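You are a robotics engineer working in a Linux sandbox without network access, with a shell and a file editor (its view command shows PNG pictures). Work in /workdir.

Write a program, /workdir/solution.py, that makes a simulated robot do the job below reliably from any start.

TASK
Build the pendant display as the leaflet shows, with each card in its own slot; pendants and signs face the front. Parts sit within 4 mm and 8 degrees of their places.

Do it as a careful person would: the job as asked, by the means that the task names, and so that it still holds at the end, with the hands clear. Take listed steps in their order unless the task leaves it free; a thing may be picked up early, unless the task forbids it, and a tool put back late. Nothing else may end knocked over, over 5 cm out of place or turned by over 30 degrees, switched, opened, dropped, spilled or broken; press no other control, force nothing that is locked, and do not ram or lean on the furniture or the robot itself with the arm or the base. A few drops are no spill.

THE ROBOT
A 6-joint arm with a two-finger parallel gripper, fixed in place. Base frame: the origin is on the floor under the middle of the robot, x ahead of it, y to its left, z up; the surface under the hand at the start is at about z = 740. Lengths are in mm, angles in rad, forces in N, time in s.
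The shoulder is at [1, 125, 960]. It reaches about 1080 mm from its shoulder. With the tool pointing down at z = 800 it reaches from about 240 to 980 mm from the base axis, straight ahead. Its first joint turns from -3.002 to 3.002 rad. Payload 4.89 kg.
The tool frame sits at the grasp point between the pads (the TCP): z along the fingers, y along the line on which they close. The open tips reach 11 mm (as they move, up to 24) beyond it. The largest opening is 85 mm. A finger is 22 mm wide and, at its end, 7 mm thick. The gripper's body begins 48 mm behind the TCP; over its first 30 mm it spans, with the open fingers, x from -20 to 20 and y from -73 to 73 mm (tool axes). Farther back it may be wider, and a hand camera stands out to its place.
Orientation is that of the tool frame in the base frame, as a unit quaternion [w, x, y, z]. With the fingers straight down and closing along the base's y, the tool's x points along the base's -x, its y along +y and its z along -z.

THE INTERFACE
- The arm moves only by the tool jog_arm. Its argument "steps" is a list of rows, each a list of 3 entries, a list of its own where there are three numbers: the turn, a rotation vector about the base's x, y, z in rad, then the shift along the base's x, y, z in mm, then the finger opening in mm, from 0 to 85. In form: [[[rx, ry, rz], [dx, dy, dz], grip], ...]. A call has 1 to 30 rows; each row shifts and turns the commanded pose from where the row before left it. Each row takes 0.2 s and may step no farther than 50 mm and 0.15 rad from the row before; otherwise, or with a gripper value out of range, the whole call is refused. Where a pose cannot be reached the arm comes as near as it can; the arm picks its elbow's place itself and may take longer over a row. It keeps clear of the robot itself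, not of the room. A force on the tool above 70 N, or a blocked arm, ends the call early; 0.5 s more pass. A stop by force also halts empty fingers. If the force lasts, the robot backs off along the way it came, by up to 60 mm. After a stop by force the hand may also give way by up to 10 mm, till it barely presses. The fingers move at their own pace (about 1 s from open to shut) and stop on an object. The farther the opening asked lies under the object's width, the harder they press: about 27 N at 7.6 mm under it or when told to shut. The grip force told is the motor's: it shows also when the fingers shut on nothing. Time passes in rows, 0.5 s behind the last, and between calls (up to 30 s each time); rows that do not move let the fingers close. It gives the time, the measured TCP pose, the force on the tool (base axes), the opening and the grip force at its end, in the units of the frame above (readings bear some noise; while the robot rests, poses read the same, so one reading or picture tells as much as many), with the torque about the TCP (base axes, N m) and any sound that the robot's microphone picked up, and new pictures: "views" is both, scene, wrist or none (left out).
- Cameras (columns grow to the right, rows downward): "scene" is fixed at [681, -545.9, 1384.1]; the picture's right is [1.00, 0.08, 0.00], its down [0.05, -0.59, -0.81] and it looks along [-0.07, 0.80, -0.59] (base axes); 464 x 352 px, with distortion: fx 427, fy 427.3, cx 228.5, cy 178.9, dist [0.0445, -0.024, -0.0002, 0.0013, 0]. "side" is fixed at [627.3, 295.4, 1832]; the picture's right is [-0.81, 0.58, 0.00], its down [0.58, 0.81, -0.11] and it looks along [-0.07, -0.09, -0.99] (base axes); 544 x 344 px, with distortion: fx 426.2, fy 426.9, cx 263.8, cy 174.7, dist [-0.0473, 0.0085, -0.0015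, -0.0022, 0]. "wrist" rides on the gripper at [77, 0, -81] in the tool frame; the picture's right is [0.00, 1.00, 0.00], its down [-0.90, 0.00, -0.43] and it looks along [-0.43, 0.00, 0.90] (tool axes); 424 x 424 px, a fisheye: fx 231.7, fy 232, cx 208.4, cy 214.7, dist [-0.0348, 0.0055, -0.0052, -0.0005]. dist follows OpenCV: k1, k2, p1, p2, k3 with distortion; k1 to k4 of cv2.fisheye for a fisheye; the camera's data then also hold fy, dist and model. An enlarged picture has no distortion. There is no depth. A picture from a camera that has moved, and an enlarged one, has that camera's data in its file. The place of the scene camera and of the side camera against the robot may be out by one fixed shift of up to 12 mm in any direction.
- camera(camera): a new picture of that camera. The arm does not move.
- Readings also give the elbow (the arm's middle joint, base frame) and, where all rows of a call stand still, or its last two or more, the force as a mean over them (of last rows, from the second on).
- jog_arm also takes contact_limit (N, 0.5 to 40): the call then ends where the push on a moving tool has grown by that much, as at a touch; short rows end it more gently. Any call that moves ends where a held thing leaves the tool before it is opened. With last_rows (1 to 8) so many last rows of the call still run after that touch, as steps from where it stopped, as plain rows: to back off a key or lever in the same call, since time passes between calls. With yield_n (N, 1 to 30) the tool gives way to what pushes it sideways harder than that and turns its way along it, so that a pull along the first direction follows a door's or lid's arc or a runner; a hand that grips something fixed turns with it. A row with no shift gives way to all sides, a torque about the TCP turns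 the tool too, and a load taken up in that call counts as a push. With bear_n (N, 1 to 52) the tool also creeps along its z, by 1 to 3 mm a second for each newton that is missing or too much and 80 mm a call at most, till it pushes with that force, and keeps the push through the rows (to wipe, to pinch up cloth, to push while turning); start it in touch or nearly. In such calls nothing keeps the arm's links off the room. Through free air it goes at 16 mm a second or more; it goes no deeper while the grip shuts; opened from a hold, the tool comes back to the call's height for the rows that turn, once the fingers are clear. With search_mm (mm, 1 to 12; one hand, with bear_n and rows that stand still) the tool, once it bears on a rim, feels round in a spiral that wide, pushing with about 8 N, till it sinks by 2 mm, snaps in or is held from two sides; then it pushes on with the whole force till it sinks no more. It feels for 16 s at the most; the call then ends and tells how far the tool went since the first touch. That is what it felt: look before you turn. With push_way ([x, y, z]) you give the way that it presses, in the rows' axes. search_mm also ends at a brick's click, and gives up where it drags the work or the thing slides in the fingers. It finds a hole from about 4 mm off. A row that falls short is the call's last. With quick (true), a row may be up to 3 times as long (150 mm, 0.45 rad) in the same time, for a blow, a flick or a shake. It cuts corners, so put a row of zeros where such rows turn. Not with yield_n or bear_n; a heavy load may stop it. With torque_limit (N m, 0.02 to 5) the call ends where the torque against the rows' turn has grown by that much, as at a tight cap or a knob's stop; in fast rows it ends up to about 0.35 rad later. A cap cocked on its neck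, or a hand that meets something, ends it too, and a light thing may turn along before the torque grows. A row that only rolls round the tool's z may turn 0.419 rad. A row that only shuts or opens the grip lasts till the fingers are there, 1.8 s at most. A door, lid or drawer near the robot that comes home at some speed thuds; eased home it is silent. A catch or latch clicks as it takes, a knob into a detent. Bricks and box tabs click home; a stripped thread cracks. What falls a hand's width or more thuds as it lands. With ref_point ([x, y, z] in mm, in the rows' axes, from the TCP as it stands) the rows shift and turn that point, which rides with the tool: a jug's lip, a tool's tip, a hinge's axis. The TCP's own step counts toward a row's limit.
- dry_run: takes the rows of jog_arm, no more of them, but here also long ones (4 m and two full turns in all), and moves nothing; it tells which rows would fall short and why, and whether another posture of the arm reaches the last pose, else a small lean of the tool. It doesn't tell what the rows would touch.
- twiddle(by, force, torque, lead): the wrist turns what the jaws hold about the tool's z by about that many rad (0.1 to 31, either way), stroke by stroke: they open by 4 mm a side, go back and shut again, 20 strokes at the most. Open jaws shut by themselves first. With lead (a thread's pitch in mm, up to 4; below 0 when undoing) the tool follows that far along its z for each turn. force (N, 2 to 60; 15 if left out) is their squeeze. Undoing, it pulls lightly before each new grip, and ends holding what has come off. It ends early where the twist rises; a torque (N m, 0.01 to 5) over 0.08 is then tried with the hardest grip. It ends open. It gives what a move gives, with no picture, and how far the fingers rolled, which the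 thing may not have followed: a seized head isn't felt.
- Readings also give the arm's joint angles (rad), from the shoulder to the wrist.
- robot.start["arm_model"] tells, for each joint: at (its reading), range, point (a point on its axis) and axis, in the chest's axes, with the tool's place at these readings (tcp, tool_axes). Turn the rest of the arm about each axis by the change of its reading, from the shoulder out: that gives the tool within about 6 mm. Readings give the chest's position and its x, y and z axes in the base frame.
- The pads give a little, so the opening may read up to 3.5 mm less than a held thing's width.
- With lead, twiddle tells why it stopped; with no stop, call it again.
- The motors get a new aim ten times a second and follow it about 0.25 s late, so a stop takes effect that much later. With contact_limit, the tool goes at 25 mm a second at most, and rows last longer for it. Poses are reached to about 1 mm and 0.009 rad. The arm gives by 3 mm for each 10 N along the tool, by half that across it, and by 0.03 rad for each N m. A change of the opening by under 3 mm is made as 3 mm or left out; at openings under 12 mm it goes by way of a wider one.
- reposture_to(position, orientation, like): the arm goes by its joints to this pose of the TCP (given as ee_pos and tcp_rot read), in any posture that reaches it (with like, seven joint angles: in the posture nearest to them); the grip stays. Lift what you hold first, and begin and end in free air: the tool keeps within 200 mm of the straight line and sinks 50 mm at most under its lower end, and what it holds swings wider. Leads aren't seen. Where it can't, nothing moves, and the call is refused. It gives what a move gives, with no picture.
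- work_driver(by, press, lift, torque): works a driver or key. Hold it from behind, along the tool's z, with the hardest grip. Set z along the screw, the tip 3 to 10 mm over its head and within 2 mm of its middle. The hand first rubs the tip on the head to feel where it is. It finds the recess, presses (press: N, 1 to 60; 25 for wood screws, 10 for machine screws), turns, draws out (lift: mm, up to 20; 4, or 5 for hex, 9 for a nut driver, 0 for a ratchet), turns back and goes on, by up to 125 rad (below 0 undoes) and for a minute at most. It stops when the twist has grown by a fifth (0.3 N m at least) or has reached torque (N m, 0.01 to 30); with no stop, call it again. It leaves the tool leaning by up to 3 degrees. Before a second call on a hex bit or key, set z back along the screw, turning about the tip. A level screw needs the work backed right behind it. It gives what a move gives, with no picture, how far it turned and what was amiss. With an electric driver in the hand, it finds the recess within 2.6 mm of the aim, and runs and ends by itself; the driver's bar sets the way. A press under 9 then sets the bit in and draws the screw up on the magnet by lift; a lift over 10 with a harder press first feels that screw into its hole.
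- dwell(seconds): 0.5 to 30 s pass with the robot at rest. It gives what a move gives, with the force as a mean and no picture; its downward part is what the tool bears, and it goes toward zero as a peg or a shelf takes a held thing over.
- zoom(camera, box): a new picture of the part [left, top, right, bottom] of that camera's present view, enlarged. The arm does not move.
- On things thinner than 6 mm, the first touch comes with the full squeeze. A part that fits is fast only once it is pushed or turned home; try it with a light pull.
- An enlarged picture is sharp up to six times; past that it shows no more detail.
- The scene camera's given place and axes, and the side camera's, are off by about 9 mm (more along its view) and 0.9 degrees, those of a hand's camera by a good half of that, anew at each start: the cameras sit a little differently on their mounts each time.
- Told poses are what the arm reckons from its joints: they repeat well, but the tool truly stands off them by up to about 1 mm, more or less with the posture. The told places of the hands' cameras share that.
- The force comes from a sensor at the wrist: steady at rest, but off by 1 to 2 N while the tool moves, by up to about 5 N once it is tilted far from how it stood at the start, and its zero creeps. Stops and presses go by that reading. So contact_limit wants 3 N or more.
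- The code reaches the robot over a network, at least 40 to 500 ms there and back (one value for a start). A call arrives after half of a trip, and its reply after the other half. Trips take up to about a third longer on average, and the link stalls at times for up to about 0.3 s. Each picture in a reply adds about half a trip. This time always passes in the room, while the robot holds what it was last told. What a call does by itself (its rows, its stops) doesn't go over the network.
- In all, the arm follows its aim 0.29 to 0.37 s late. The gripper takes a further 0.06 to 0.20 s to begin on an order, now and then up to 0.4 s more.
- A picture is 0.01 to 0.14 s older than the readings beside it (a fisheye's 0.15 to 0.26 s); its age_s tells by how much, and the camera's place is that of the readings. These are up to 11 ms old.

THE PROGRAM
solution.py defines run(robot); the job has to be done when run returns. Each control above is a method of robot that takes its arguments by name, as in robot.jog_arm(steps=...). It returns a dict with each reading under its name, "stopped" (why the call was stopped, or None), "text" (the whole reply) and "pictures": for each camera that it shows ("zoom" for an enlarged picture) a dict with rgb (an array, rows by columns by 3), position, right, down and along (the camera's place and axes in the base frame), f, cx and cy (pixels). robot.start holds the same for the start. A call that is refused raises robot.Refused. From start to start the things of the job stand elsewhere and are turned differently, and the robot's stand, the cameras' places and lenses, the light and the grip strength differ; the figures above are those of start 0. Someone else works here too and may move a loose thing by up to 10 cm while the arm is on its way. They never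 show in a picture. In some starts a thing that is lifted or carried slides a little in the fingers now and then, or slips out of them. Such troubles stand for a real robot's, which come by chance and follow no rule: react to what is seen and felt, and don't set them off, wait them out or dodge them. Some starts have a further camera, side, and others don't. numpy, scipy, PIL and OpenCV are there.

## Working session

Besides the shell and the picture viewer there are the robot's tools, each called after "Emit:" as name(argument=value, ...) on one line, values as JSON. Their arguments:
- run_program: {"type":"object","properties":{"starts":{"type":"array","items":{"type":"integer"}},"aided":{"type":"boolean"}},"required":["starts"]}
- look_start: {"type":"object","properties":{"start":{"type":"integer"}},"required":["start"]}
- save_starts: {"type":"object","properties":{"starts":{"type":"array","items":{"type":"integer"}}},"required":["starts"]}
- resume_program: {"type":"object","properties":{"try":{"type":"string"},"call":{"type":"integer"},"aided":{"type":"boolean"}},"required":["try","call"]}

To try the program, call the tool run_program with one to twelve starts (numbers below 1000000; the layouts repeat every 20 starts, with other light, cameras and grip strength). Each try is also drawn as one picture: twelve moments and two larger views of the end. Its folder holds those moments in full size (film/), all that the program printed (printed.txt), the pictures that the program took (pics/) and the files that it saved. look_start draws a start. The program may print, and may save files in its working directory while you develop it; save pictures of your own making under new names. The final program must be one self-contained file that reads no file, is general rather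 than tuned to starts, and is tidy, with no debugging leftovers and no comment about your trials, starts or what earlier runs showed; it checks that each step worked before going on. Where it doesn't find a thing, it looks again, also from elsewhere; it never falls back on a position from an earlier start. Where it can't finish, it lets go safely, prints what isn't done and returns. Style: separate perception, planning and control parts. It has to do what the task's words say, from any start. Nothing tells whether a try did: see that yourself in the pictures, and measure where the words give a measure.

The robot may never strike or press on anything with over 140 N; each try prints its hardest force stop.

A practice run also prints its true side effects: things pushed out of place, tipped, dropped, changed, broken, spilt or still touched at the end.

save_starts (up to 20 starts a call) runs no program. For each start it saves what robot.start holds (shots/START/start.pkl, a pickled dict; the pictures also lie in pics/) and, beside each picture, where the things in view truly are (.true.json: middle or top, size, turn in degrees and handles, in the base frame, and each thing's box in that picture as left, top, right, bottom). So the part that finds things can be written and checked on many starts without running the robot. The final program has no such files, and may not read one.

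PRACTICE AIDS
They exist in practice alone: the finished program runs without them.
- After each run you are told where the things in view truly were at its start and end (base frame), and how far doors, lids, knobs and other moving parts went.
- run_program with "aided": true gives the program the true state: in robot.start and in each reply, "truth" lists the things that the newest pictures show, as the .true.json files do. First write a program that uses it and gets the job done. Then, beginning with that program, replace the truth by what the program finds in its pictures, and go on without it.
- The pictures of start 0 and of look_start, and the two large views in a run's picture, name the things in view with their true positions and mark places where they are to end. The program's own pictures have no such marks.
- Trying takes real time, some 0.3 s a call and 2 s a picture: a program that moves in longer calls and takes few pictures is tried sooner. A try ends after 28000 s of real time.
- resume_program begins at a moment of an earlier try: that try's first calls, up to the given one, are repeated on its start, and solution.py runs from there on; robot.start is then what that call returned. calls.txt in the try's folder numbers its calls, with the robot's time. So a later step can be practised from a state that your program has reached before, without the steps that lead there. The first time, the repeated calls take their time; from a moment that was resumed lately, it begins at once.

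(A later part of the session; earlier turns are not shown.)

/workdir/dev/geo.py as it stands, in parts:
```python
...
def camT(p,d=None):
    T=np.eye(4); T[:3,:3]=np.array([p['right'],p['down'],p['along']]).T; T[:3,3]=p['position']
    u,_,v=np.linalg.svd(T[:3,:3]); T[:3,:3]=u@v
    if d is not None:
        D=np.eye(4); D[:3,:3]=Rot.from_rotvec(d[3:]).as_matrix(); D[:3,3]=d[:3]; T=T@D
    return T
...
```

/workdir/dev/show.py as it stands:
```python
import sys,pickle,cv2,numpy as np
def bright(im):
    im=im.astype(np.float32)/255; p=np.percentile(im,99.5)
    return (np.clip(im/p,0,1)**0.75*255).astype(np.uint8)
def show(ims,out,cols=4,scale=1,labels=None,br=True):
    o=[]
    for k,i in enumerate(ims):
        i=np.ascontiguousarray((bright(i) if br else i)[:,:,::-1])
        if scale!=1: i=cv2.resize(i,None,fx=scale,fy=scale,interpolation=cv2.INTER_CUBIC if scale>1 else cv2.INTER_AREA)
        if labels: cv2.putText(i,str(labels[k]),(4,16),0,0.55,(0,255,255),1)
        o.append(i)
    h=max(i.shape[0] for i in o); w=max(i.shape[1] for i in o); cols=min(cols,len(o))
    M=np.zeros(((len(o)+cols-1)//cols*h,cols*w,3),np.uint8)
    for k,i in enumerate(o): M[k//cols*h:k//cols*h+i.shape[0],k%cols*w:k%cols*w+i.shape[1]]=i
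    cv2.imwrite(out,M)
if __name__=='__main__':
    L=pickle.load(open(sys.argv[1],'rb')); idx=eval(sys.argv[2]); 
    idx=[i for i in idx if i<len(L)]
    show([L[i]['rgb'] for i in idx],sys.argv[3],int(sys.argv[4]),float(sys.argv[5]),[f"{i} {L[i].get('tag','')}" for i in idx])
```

View /workdir/tmp/a.png

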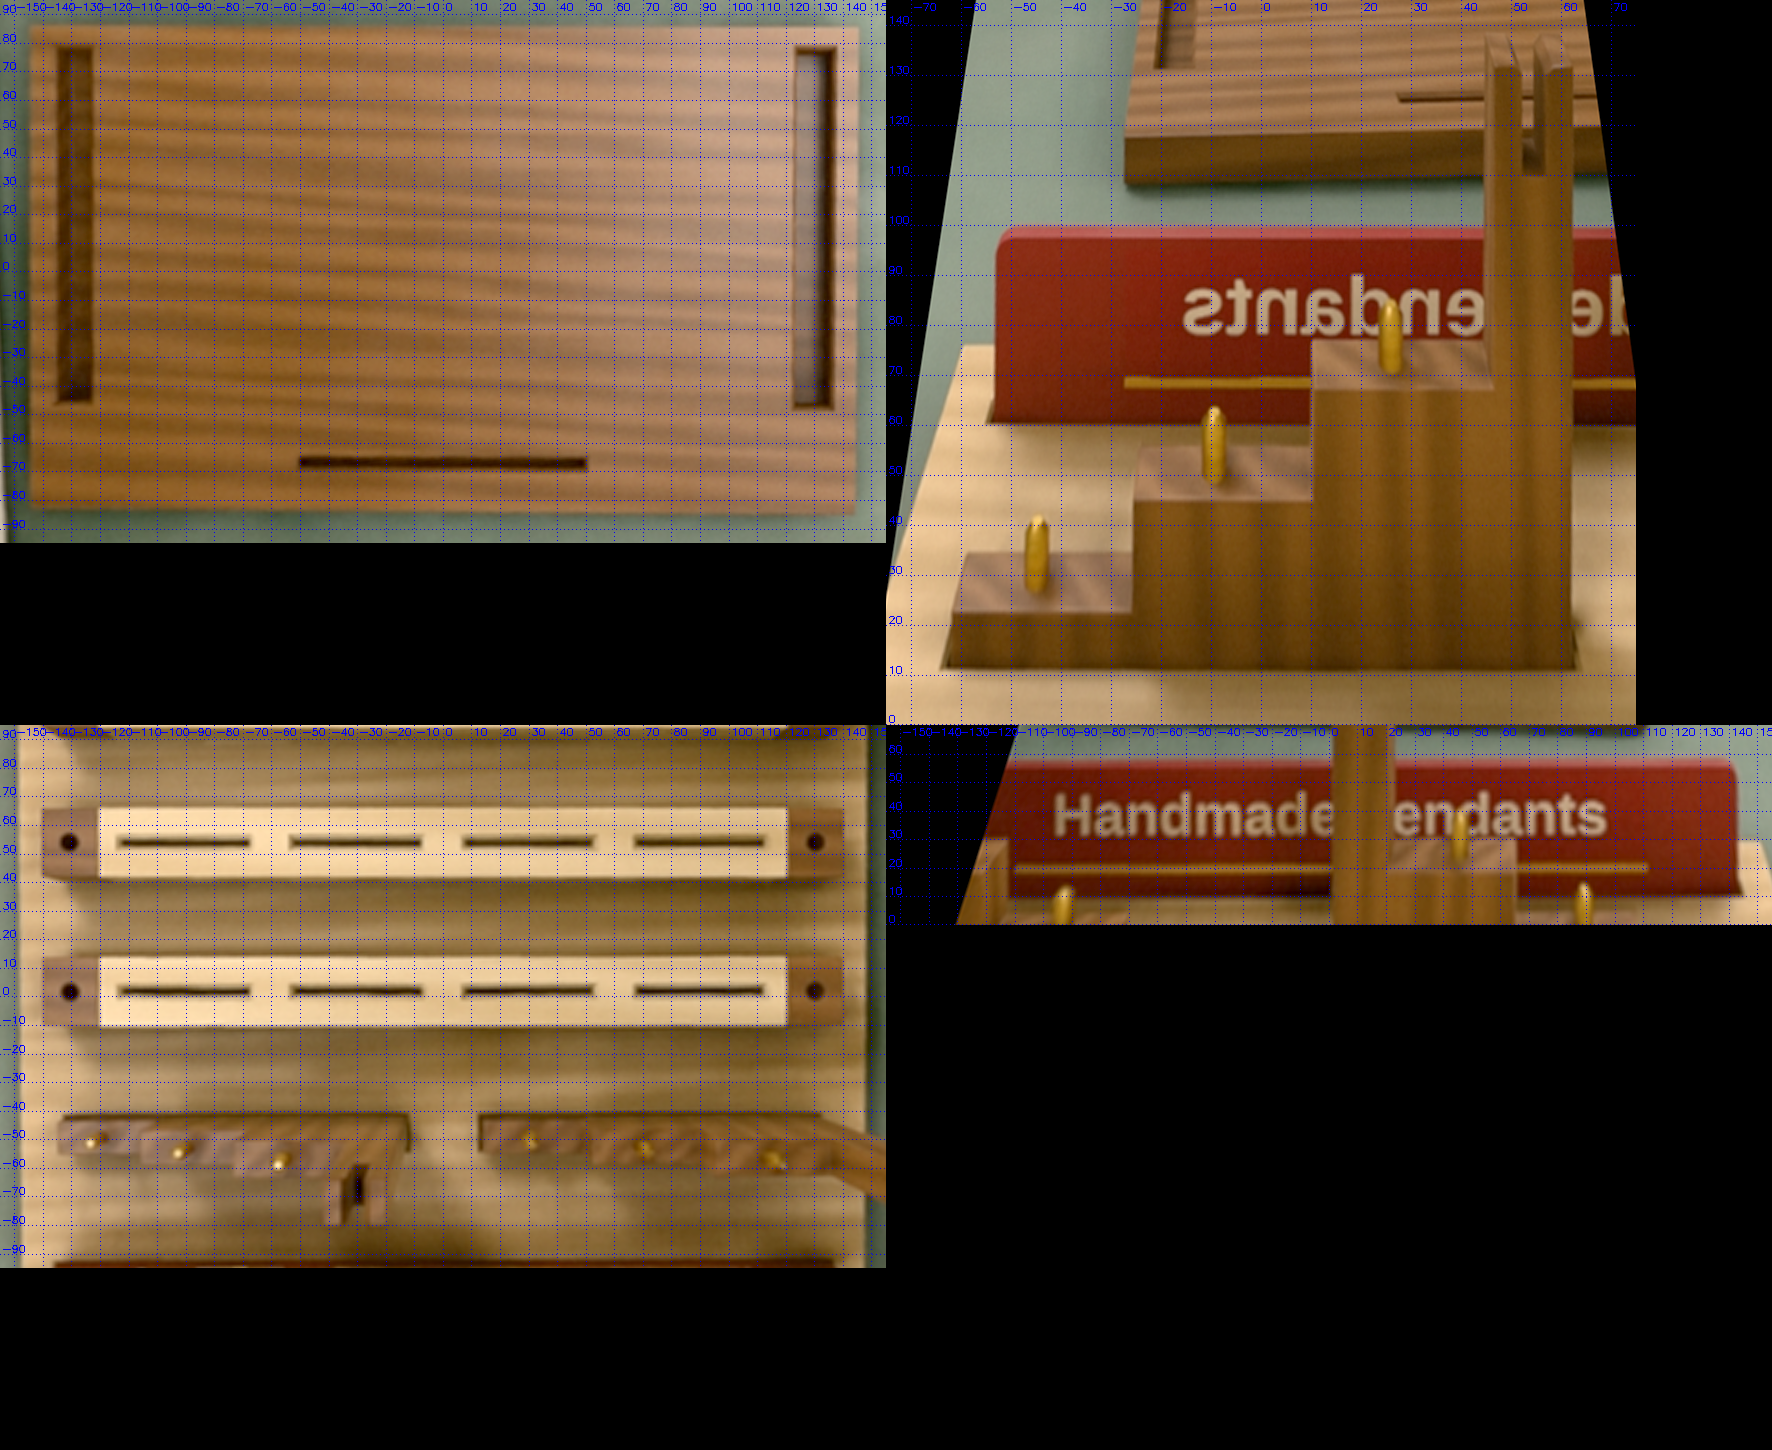

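```bash
cd /workdir; mkdir -p src; cat > src/10_geometry.py <<'E'
import itertools

import cv2
import numpy as np
from scipy.optimize import linear_sum_assignment
from scipy.spatial.transform import Rotation

# ======================================================================
# Geometry (mm, rad; poses are 4 x 4 matrices)
# ======================================================================

DEG = np.pi / 180
UP = np.array([0.0, 0.0, 1.0])


def pose(position=(0, 0, 0), turn=(0, 0, 0)):
    """The pose with this position and this rotation vector."""
    result = np.eye(4)
    result[:3, :3] = Rotation.from_rotvec(turn).as_matrix()
    result[:3, 3] = position
    return result


def shift(x=0.0, y=0.0, z=0.0):
    return pose((x, y, z))


def spin(x=0.0, y=0.0, z=0.0):
    return pose(turn=(x, y, z))


def twist(frame):
    """Position and rotation vector of a pose, as six numbers."""
    return np.r_[frame[:3, 3], Rotation.from_matrix(frame[:3, :3]).as_rotvec()]


def inverse(frame):
    result = np.eye(4)
    result[:3, :3] = frame[:3, :3].T
    result[:3, 3] = -frame[:3, :3].T @ frame[:3, 3]
    return result


def apply(frame, points):
    return np.asarray(points, float) @ frame[:3, :3].T + frame[:3, 3]


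def unit(vectors):
    return vectors / (np.linalg.norm(vectors, axis=-1, keepdims=True) + 1e-12)


def heading(frame):
    """The direction of a pose's x axis, seen from above."""
    return np.arctan2(frame[1, 0], frame[0, 0])


def gap(a, b):
    """Distance and angle between two poses."""
    step = twist(inverse(a) @ b)
    return np.linalg.norm(step[:3]), np.linalg.norm(step[3:])


def box(x, y, z):
    """A box as its low and high corner; a single number stands for plus and minus that."""
    return np.array([(-r, r) if np.isscalar(r) else sorted(r) for r in (x, y, z)], float).T


def rays_hit(origin, ends, boxes):
    """Which straight lines from origin to ends pass through one of the boxes."""
    way = ends - origin
    way = np.where(np.abs(way) < 1e-9, 1e-9, way)
    cuts = (boxes[None] - origin) / way[:, None, None, :]
    enter, leave = cuts.min(2).max(2), cuts.max(2).min(2)
    return ((enter < leave) & (leave > 0) & (enter < 1)).any(1)


def box_distance(points, boxes):
    """Signed distance from each point to the nearest of the boxes."""
    out = np.maximum(boxes[None, :, 0] - points[:, None], points[:, None] - boxes[None, :, 1])
    return (np.linalg.norm(np.maximum(out, 0), axis=2) + np.minimum(out.max(2), 0)).min(1)

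E
cat > src/20_models.py <<'E'

# ======================================================================
# Models of the parts. Origin: middle of the underside; x along the long
# side, y towards the back, z up.
# ======================================================================

def loop(corners):
    corners = [np.array(c, float) for c in corners]
    return list(zip(corners, corners[1:] + corners[:1]))


def rim(x, y, z, at=(0, 0)):
    """The outline of a level rectangle with these half sizes."""
    return loop([(at[0] + a * x, at[1] + b * y, z) for a, b in ((-1, -1), (1, -1), (1, 1), (-1, 1))])


def ring(radius, z, at):
    return loop([(at[0] + radius * np.cos(a), at[1] + radius * np.sin(a), z) for a in np.arange(10) * np.pi / 5])


def plate(outline, half, foot=True):
    """The edges of an upright plate with this outline in x and z."""
    faces = [loop([(x, y, z) for x, z in outline]) for y in (-half, half)]
    across = [(np.array([x, -half, z]), np.array([x, half, z])) for x, z in outline]
    return [(a, b) for a, b in faces[0] + faces[1] + across if foot or max(a[2], b[2]) > 0]


class Shape:
    """A part's solid boxes and the points along its edges that pictures are searched for."""

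    def __init__(self, boxes, edges, spacing, rods=(), sunk=()):
        self.boxes = np.array(boxes)
        self.low, self.high = self.boxes[:, 0].min(0), self.boxes[:, 1].max(0)
        lines = [(a, b, 0.0, 0.0) for a, b in edges]
        lines += [(a, b, side * radius, 0.0) for a, b, radius in rods for side in (-1, 1)]
        lines += [(a, b, 0.0, self.high[2] - a[2]) for a, b in sunk]
        rows = []
        for a, b, radius, depth in lines:
            a, b = np.array(a, float), np.array(b, float)
            length = np.linalg.norm(b - a)
            count = max(round(length / spacing), min(round(length / 2), 4), 1)
            rows += [np.r_[a + (b - a) * (i + 0.5) / count, (b - a) / length, radius, depth] for i in range(count)]
        rows = np.array(rows).reshape(-1, 8)
        self.points, self.tangents, self.radii, self.depths = rows[:, :3], rows[:, 3:6], rows[:, 6], rows[:, 7]


BOARD = 18.0                                  # thickness of base, tray, rack and rails
GROOVE_X, GROOVE_Y, NAME_SLOT_Y = 130.0, 16.0, -67.0
STEPS = ((-44.0, 24.0), (-8.0, 46.0), (28.0, 68.0))      # a side's pegs: place along it, height of the step
FORK_X, FORK_FLOOR = 54.0, 110.0
SLOT_X = (-90.0, -30.0, 30.0, 90.0)
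RACK_SLOTS = [(x, y) for y in (-52.0, 0.0, 52.0, 104.0) for x in (-72.0, 0.0, 72.0)]

BASE = Shape([box(145, 85, (0, BOARD))],
             rim(145, 85, BOARD) + [e for x in (-GROOVE_X, GROOVE_X) for e in rim(6.5, 62.5, BOARD, (x, GROOVE_Y))]
             + rim(50.5, 2, BOARD, (0, NAME_SLOT_Y)), 5)
SIDE = Shape([box(62, 6, (0, 24)), box((-26, 62), 6, (0, 46)), box((10, 62), 6, (0, 68)), box((46, 62), 6, (0, 110)),
              box((46, 51.5), 6, (0, 132)), box((56.5, 62), 6, (0, 132))],
             plate([(-62, 0), (-62, 24), (-26, 24), (-26, 46), (10, 46), (10, 68), (46, 68), (46, 132), (51.5, 132),
                    (51.5, 110), (56.5, 110), (56.5, 132), (62, 132), (62, 0)], 6), 3,
             rods=[((x, 0, z + 1), (x, 0, z + 7), 2.5) for x, z in STEPS])
RAIL = Shape([box(140, 12, (0, BOARD))],
             rim(140, 12, BOARD) + [((x, -12, BOARD), (x, 12, BOARD)) for x in (-120, 120)]
             + [e for x in (-GROOVE_X, GROOVE_X) for e in ring(3.2, BOARD, (x, 0))], 4,
             sunk=[e for x in SLOT_X for e in rim(22.6, 1.6, BOARD - 1.5, (x, 0))])
HEADER = Shape([box(142, 2, (0, 58))], plate([(-142, 0), (-142, 58), (142, 58), (142, 0)], 2), 5)
NAMEPLATE = Shape([box(50, 1.5, (0, 32))], plate([(-50, 0), (-50, 32), (50, 32), (50, 0)], 1.5), 3)
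CARD = Shape([box(22, 1.25, (0, 62))], plate([(-22, 0), (-22, 62), (22, 62), (22, 0)], 1.25), 3)
TRAY = Shape([box(150, 130, (0, BOARD))], rim(150, 130, BOARD), 6)
RACK = Shape([box(105, 130, (0, BOARD))], rim(105, 130, BOARD), 6)


class Body:
    """A thing in the room, with its pose as far as it is known."""

    def __init__(self, name, shape, frame):
        self.name, self.shape, self.pose = name, shape, frame

E
cat > src/30_vision.py <<'E'

# ======================================================================
# Perception: pictures, and fitting the models' edges to them
# ======================================================================

CAMERA_IN_TOOL = np.array([[0, -0.9034, -0.4289, 77], [1, 0, 0, 0], [0, -0.4289, 0.9034, -82], [0, 0, 0, 1.0]])
CAMERA_IN_TOOL[:3, :3] = Rotation.from_matrix(CAMERA_IN_TOOL[:3, :3]).as_matrix()


def hand_screen(opening):
    """Boxes in the tool frame that cover what the gripper hides from its camera."""
    half = opening / 2
    boxes = [box(38, 45, (-120, -48))]
    for side in (-1, 1):
        boxes += [box(12, (side * (half - 0.5), side * (half + 9)), (-30, 13 + (85 - opening) * 0.15)),
                  box(16, (side * (half - 0.5), side * (half + 32)), (-60, -10))]
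    return np.array(boxes)


class View:
    """One picture with its camera. mount is how the camera truly sits against its told place."""

    def __init__(self, picture, mount=None, opening=None):
        self.rgb = np.asarray(picture["rgb"], np.float32)
        axes = np.array([picture["right"], picture["down"], picture["along"]], float).T
        self.told = pose(picture["position"], Rotation.from_matrix(axes).as_rotvec())
        self.mount = np.eye(4) if mount is None else mount
        self.focal = np.array([picture["f"], picture.get("fy", picture["f"])], float)
        self.centre = np.array([picture["cx"], picture["cy"]], float)
        self.dist = np.array(picture.get("dist", np.zeros(5)), float)
        self.fisheye = picture.get("model") == "fisheye"
        self.opening = opening
        self.size = np.array(self.rgb.shape[1::-1])
        self.smooth = cv2.GaussianBlur(self.rgb, (0, 0), 0.7)
        self.floor = 0.25 * np.percentile(self.rgb.mean(2), 80) + 4

    @property
    def camera(self):
        return self.told @ self.mount

    @property
    def tool(self):
        return self.told @ inverse(CAMERA_IN_TOOL)

    def lens(self, points):
        """Pixels of points given in the camera's frame."""
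        flat, depth, k = points[..., :2], points[..., 2:], self.dist
        if self.fisheye:
            radius = np.linalg.norm(flat, axis=-1, keepdims=True) + 1e-9
            angle = np.minimum(np.arctan2(radius, depth), 1.4)
            square = angle ** 2
            flat = flat / radius * angle * (1 + square * (k[0] + square * (k[1] + square * (k[2] + square * k[3]))))
        else:
            flat = flat / np.maximum(depth, 1.0)
            if k.any():
                square = np.minimum((flat ** 2).sum(-1, keepdims=True), 1.0)
                flat = flat * (1 + square * (k[0] + square * k[1]))
        return self.centre + self.focal * flat

    def project(self, points):
        return self.lens(apply(inverse(self.camera), points))

    def shows(self, pixels, margin=3):
        inside = ((pixels >= margin) & (pixels <= self.size - 1 - margin)).all(-1)
        if self.fisheye:
            inside &= np.linalg.norm((pixels - self.centre) / self.focal, axis=-1) < 0.98
        return inside

    def hidden(self, points, bodies):
        """Which points lie behind the gripper or behind one of the bodies."""
        eye = self.camera[:3, 3]
        screens = [(body.pose, body.shape.boxes + [[0.2], [-0.2]]) for body in bodies]
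        if self.opening is not None:
            screens.append((self.tool, hand_screen(self.opening)))
        result = np.zeros(len(points), bool)
        for frame, boxes in screens:
            back = inverse(frame)
            result |= rays_hit(apply(back, eye), apply(back, points), boxes)
        return result

    def sample(self, pixels, image=None):
        pixels = pixels.astype(np.float32)
        image = self.smooth if image is None else image
        return cv2.remap(image, pixels[..., 0], pixels[..., 1], cv2.INTER_LINEAR, borderMode=cv2.BORDER_REPLICATE)


class Trace:
    """The edge points of one body that one picture should show."""

    def __init__(self, view, body, scene):
        self.view, self.body, shape = view, body, body.shape
        sight = unit(shape.points - apply(inverse(body.pose), view.camera[:3, 3]))
        across = np.cross(shape.tangents, sight)
        points = shape.points + unit(across) * shape.radii[:, None]
        keep = view.shows(view.project(apply(body.pose, points))) & (np.linalg.norm(across, axis=1) > 0.2)
        raised = points + shape.depths[:, None] * UP
        keep[keep] = ~view.hidden(apply(body.pose, raised[keep]), [body] + [b for b in scene if b is not body])
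        self.points, self.tangents = points[keep], shape.tangents[keep]

    def linearise(self):
        """Pixels, edge normals, and how the edges move along these with the body's and the camera's pose."""
        view = self.view
        relative = inverse(view.camera) @ self.body.pose
        seen = apply(relative, self.points)
        self.pixels = view.lens(seen)
        slopes = np.stack([(view.lens(seen + 0.1 * e) - self.pixels) / 0.1 for e in np.eye(3)], -1)
        along = unit(np.einsum("nij,nj->ni", slopes, self.tangents @ relative[:3, :3].T))
        self.normals = along[:, ::-1] * [-1, 1]
        pull = np.einsum("ni,nij->nj", self.normals, slopes)
        self.scale = np.linalg.norm(pull, axis=1)
        own = pull @ relative[:3, :3]
        self.by_body = np.hstack([own, np.cross(self.points, own)])
        self.by_camera = -np.hstack([pull, np.cross(seen, pull)])

    def profiles(self, reach):
        """Edge contrast at each whole pixel within reach along the normals."""
        steps = np.arange(-reach - 1, reach + 2)[None, :, None]
        line = self.pixels[:, None] + steps * self.normals[:, None]
        along = self.normals[:, None, ::-1] * [1, -1]
        colours = np.mean([self.view.sample(line + t * along) for t in (-2.4, -1.2, 0, 1.2, 2.4)], 0)
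        slope = np.linalg.norm(colours[:, 2:] - colours[:, :-2], axis=2)
        return slope * self.view.shows(line[:, 1:-1], 1), colours[:, 1:-1].mean(2) + self.view.floor

    def match(self, blur):
        """For each point the offset of the likeliest edge in the picture, and how distinct that is."""
        spread = np.maximum(blur * self.scale, 1.2)[:, None]
        reach = int(min(2.5 * spread.max(), 40)) + 1
        slope, level = self.profiles(reach)
        left, mid, right = slope[:, :-2], slope[:, 1:-1], slope[:, 2:]
        offsets = np.arange(1 - reach, reach) + 0.5 * (left - right) / np.minimum(left + right - 2 * mid, -1e-6)
        strength = distinct(mid / level[:, 1:-1]) * (mid >= left) * (mid > right)
        best = np.arange(len(mid)), (strength * np.exp(-0.5 * np.minimum((offsets / spread) ** 2, 60))).argmax(1)
        self.offsets, self.spread = np.clip(offsets[best], -reach, reach), spread[:, 0]
        self.strength = strength[best]


def distinct(contrast):
    return contrast ** 2 / (contrast ** 2 + 0.1 ** 2)


def refine(views, freedom, scene=(), blurs=(1.5, 1.0, 0.7, 0.5, 0.35, 0.3), mount_freedom=None):
    """Moves bodies onto the pictures' edges and tells how well each fits (0 to 1).

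    freedom maps each body to how far it is likely to be off (six numbers, its own axes).
    With mount_freedom the camera's seat is fitted as well, and each arm pose may be off a little.
    """
    bodies = list(freedom)
    scene = bodies + [b for b in scene if b not in freedom]
    priors = [freedom[b] for b in bodies]
    stands = []
    if mount_freedom is not None:
        stands = sorted({view.stand for view in views})
        priors += [mount_freedom] + [(0.15, 0.15, 0.15, 3e-4, 3e-4, 3e-4)] * len(stands)
    weights = 1 / np.maximum(np.concatenate(priors), 1e-7) ** 2
    moved = np.zeros(len(weights))
    for blur in blurs:
        traces = [t for t in (Trace(v, b, scene) for v in views for b in bodies) if len(t.points)]
        for _ in range(2):
            normal, right = np.diag(weights), -weights * moved
            for trace in traces:
                trace.linearise()
                trace.match(blur)
                trust = trace.strength * np.maximum(1 - (trace.offsets / (2.2 * trace.spread)) ** 2, 0) ** 2
                trust = trust / (1.0 + (0.2 * trace.scale) ** 2)
                rows = np.zeros((len(trust), len(priors), 6))
                rows[:, bodies.index(trace.body)] = trace.by_body
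                if stands:
                    rows[:, len(bodies)] = rows[:, len(bodies) + 1 + stands.index(trace.view.stand)] = trace.by_camera
                rows = rows.reshape(len(trust), -1)
                normal += rows.T @ (rows * trust[:, None])
                right += rows.T @ (trust * trace.offsets)
            step = np.linalg.solve(normal, right)
            moved += step
            step = step.reshape(-1, 6)
            for body, change in zip(bodies, step):
                body.pose = body.pose @ pose(change[:3], change[3:])
            for view in views if stands else ():
                change = step[len(bodies)] + step[len(bodies) + 1 + stands.index(view.stand)]
                view.mount = view.mount @ pose(change[:3], change[3:])
    return traces, moved.reshape(-1, 6)

E
cat > dev/load.py <<'E'
import glob,pickle,sys
sys.path.insert(0,'/workdir/dev')
for _f in sorted(glob.glob('/workdir/src/*.py')): exec(compile(open(_f).read(),_f,'exec'))
from show import show, bright
np.set_printoptions(precision=3,suppress=True,linewidth=170)
def overlay(view,bodies,scene=(),k=2,match=True):
    im=cv2.resize(bright(view.rgb),None,fx=k,fy=k,interpolation=cv2.INTER_CUBIC)
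    for b in bodies:
        t=Trace(view,b,list(scene)+list(bodies))
        if not len(t.points): continue
        t.linearise(); t.match(0.3)
        for p,o,s,sp in zip(t.pixels,t.offsets,t.strength,t.spread):
            ok=abs(o)<sp and s>0.3
            cv2.circle(im,tuple(int(round(((c+0.5)*k-0.5)*16)) for c in p),18,(0,255,0) if ok else (255,0,255),-1,cv2.LINE_AA,4)
    return im
def rect(view,T,ax,ay,org,xr,yr,res,grid=10):
    xs=np.arange(xr[0],xr[1],res); ys=np.arange(yr[1],yr[0],-res)
    P=np.array(org)+xs[None,:,None]*np.array(ax)+ys[:,None,None]*np.array(ay)
    uv=view.project(apply(T,P)).astype(np.float32)
    im=cv2.remap(bright(view.rgb),uv[...,0],uv[...,1],cv2.INTER_CUBIC)
    if grid:
        for x in range(int(np.ceil(xr[0]/grid))*grid,int(xr[1]),grid):
            c=min(int(round((x-xr[0])/res)),len(xs)-1); im[::4,c]=(0,0,255); cv2.putText(im,str(x),(c+2,10),0,0.35,(0,0,255),1)
        for y in range(int(np.ceil(yr[0]/grid))*grid,int(yr[1]),grid):
            c=min(int(round((yr[1]-y)/res)),len(ys)-1); im[c,::4]=(0,0,255); cv2.putText(im,str(y),(2,c-2),0,0.35,(0,0,255),1)
    return im
E
cat > tmp/t3.py <<'E'
exec(open('dev/load.py').read())
L=pickle.load(open('runs/003_start12/log.pkl','rb'))
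d=np.array([3.03,3.67,2.75,0.0022,-0.0011,-0.0107])
V=[View(p,pose(d[:3],d[3:]),85) for p in L]
for v,p in zip(V,L): v.stand=tuple(p['ee'])
P=lambda x,y,z,a:pose((x,y,z),(0,0,a*DEG))
base=Body('base',BASE,P(561,327,740,-137))
sides=[Body('s',SIDE,P(322,433,744,45)),Body('s',SIDE,P(430,540,744,45))]
rails=[Body('r',RAIL,P(*c,758,45)) for c in ((266,597),(303,560),(339,523))]
hdr=Body('h',HEADER,P(412,451,744,-135))
tray=Body('t',TRAY,P(339,523,740,45))
F=(3,3,0.0,0,0,.02)
fr={base:F,**{r:F for r in rails},**{s:(3,3,1,.02,.02,.02) for s in sides}}
use=[v for v in V[:27] if not v.fisheye]
tr,mv=refine(use,fr,[hdr,tray],blurs=(2.5,2,1.5,1,.7,.5,.35,.3,.3),mount_freedom=(5,5,5,.01,.01,.01))
print(mv)
for b in fr: print(b.name,twist(b.pose)*[1,1,1,57.3,57.3,57.3])
M=pose(d[:3],d[3:])@pose(mv[len(fr),:3],mv[len(fr),3:]); print(twist(M))
for v in V:
    if v not in use: v.mount=M
pickle.dump(([v.mount for v in V],[b.pose for b in fr],M),open('tmp/cal3.pkl','wb'))
show([overlay(V[i],list(fr),[hdr,tray]) for i in (4,9,13,25)],'tmp/a.png',2,br=False)
E
time python3 tmp/t3.py
```

```text
[[-1.259 -0.787 -0.     0.     0.    -0.006]
 [ 0.883  0.509  0.     0.    -0.     0.   ]
 [ 0.897  0.748 -0.     0.    -0.     0.   ]
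 [ 1.674  0.288  0.    -0.    -0.    -0.   ]
 [ 1.334 -0.315 -0.068  0.    -0.001 -0.   ]
 [ 1.545  0.218 -0.08  -0.003 -0.001 -0.003]
 [-1.395 -3.747 -0.154 -0.014  0.007  0.002]
 [ 0.007  0.016 -0.013 -0.     0.    -0.   ]
 [ 0.117  0.081  0.093 -0.     0.     0.   ]
 [-0.072 -0.111 -0.078  0.     0.    -0.   ]
 [ 0.163 -0.128 -0.011 -0.     0.    -0.   ]
 [-0.084  0.144  0.042 -0.    -0.     0.   ]
 [-0.213 -0.115 -0.056  0.    -0.     0.   ]
 [ 0.209  0.13   0.045 -0.     0.    -0.   ]
 [-0.129 -0.02  -0.023  0.    -0.     0.   ]]
base [ 561.385  328.436  740.       0.      -0.    -137.329]
r [266.263 597.985 758.      0.     -0.     45.024]
r [303.105 561.164 758.      0.     -0.     45.006]
r [339.979 524.389 758.      0.     -0.     44.999]
s [323.167 433.718 743.932   0.019  -0.028  44.977]
s [430.938 541.246 743.921  -0.131  -0.131  44.839]
[ 1.595 -0.061  2.586 -0.012  0.006 -0.008]
real	0m2.933s
user	0m4.511s
sys	0m0.279s
```

View /workdir/tmp/a.png

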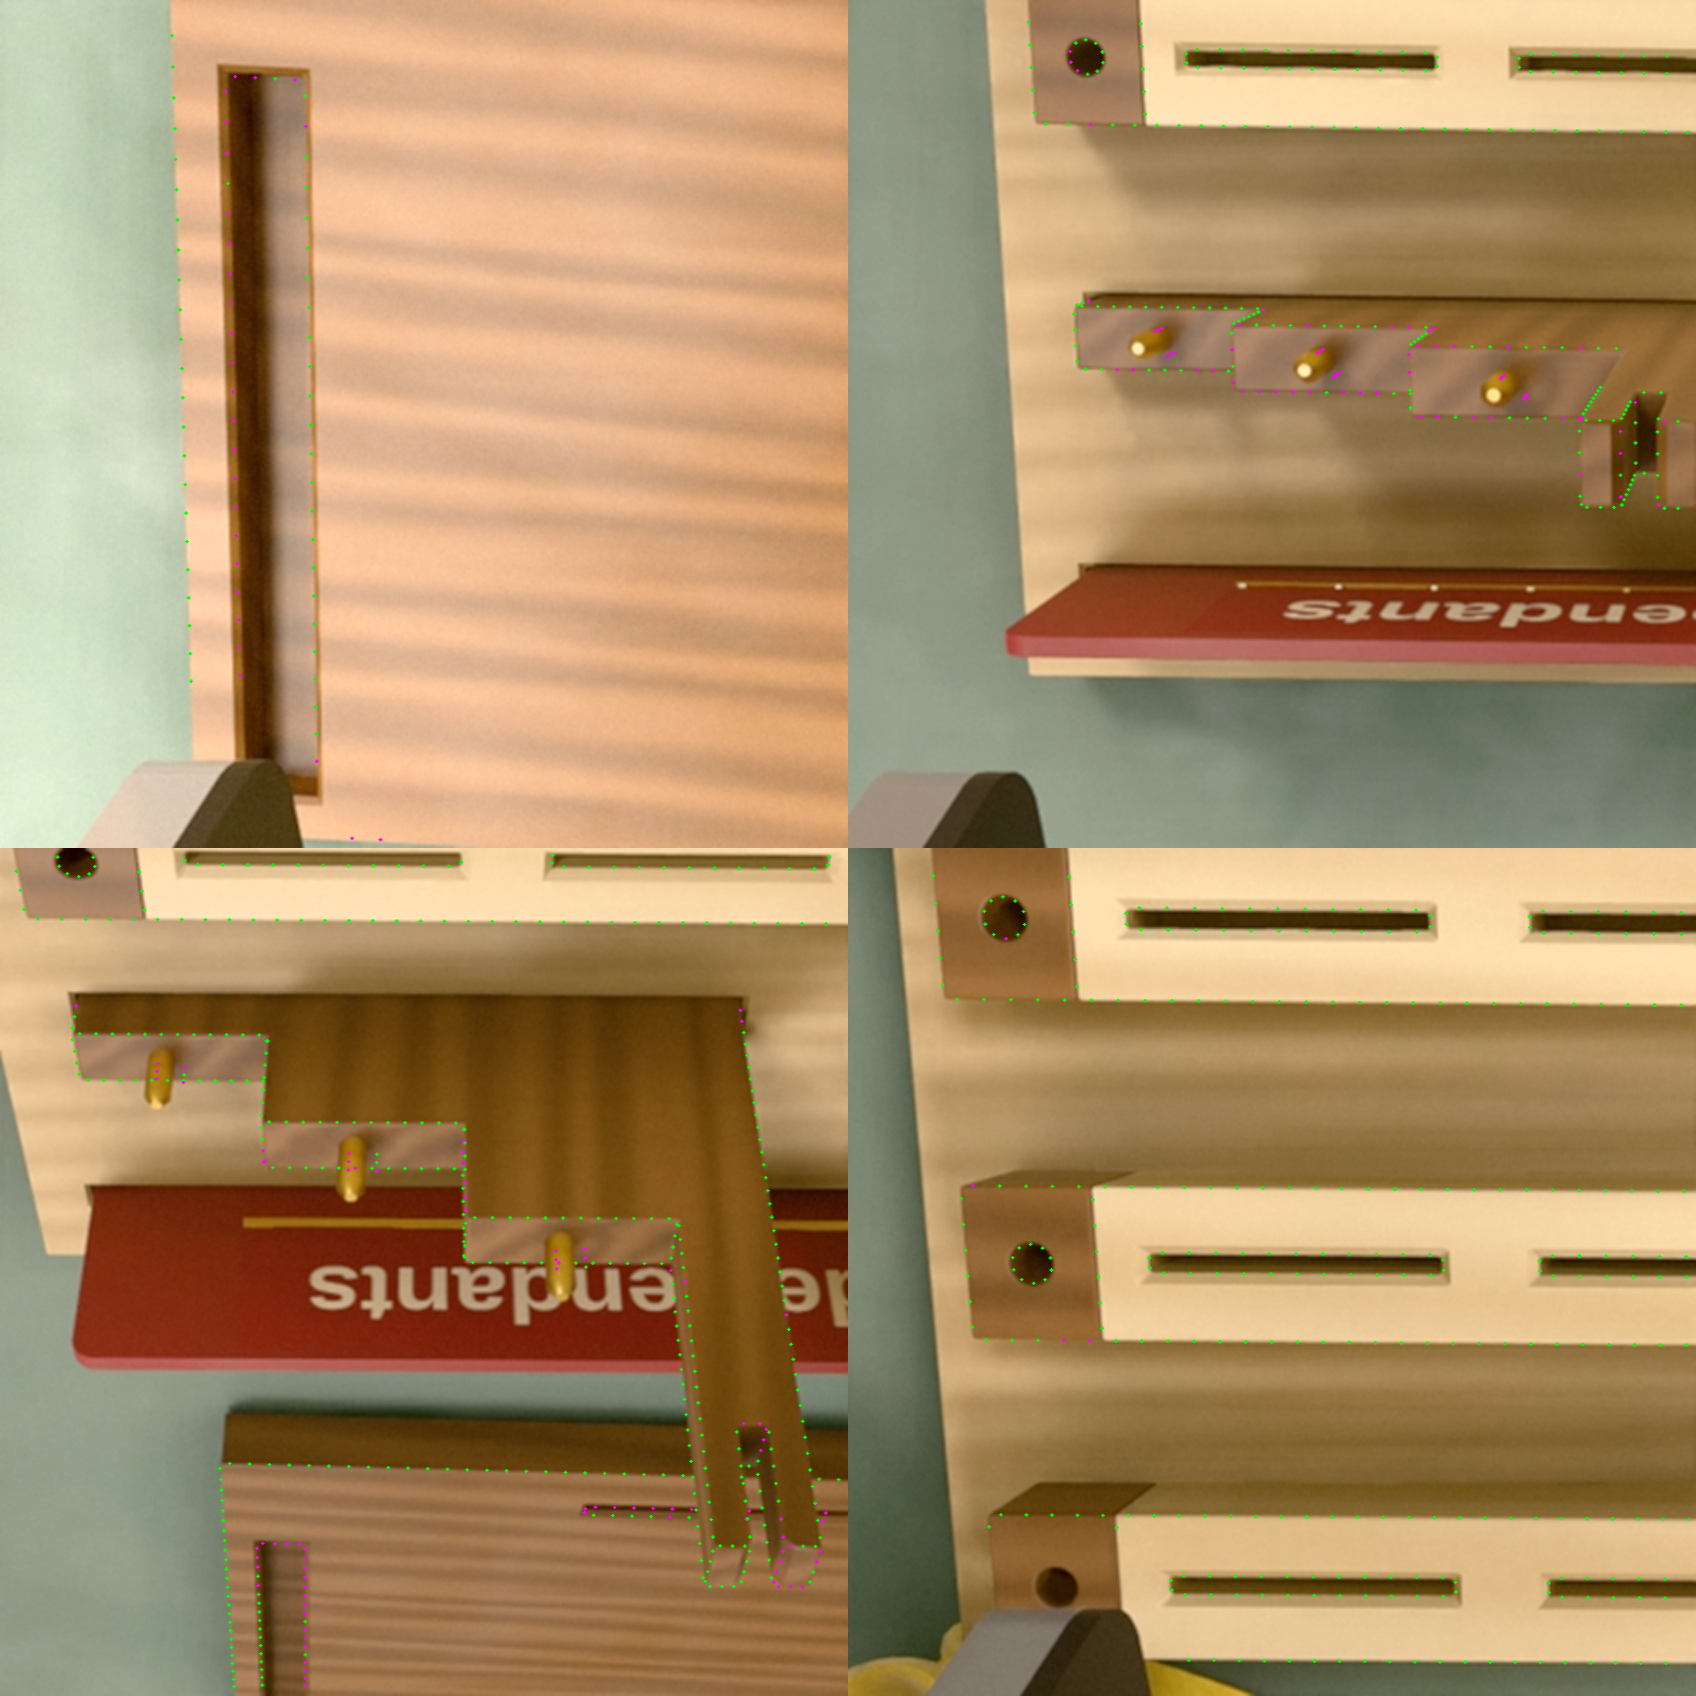

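```bash
cd /workdir; cat > tmp/t4.py <<'E'
exec(open('dev/load.py').read())
L=pickle.load(open('runs/003_start12/log.pkl','rb'))
ms,ps,M=pickle.load(open('tmp/cal3.pkl','rb'))
V=[View(p,m,85) for p,m in zip(L,ms)]
B,R0,R1,R2,S0,S1=ps
X,Y,Z=np.eye(3)
ims=[rect(V[4],B,X,Y,(0,0,18),(118,148),(-55,-30),0.06,2),rect(V[5],B,X,Y,(0,0,18),(-148,-118),(-55,-30),0.06,2),rect(V[4],B,X,Y,(0,0,18),(118,148),(62,87),0.06,2),
 rect(V[3],B,X,Y,(0,0,18),(35,65),(-80,-55),0.06,2),
 rect(V[13],S0,X,Z,(0,0,0),(-62,-32),(18,43),0.06,2),rect(V[13],S0,X,Z,(0,0,0),(10,40),(60,85),0.06,2),rect(V[13],S0,X,Z,(0,6,0),(40,70),(108,135),0.06,2),rect(V[16],S1,X,Z,(0,6,0),(40,70),(108,135),0.06,2),
 rect(V[25],R1,X,Y,(0,0,18),(108,142),(-13,13),0.068,2),
 rect(V[9],S0,X,Y,(0,0,35),(-62,-32),(-13,13),0.06,2),rect(V[9],S0,X,Y,(0,0,132),(40,70),(-13,13),0.06,2),rect(V[19],S0,X,Y,(0,0,132),(40,70),(-13,13),0.06,2)]
show(ims,'tmp/a.png',4,br=False)
K=pose((753+0.8,101+1.1,740),(0,0,-45*DEG))
ims=[rect(V[8],R2,X,Y,(0,0,0),(-160,160),(-130,140),0.4,10),rect(V[24],R2,X,Y,(0,0,0),(-160,160),(-130,140),0.4,10),rect(V[28],K,X,Y,(0,0,18),(-130,130),(-150,150),0.4,10),rect(V[35],K,X,Y,(0,0,18),(-130,130),(-150,150),0.4,10)]
show(ims,'tmp/b.png',2,br=False)
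E
time python3 tmp/t4.py
```

```text
real	0m1.347s
user	0m1.233s
sys	0m0.323s
```

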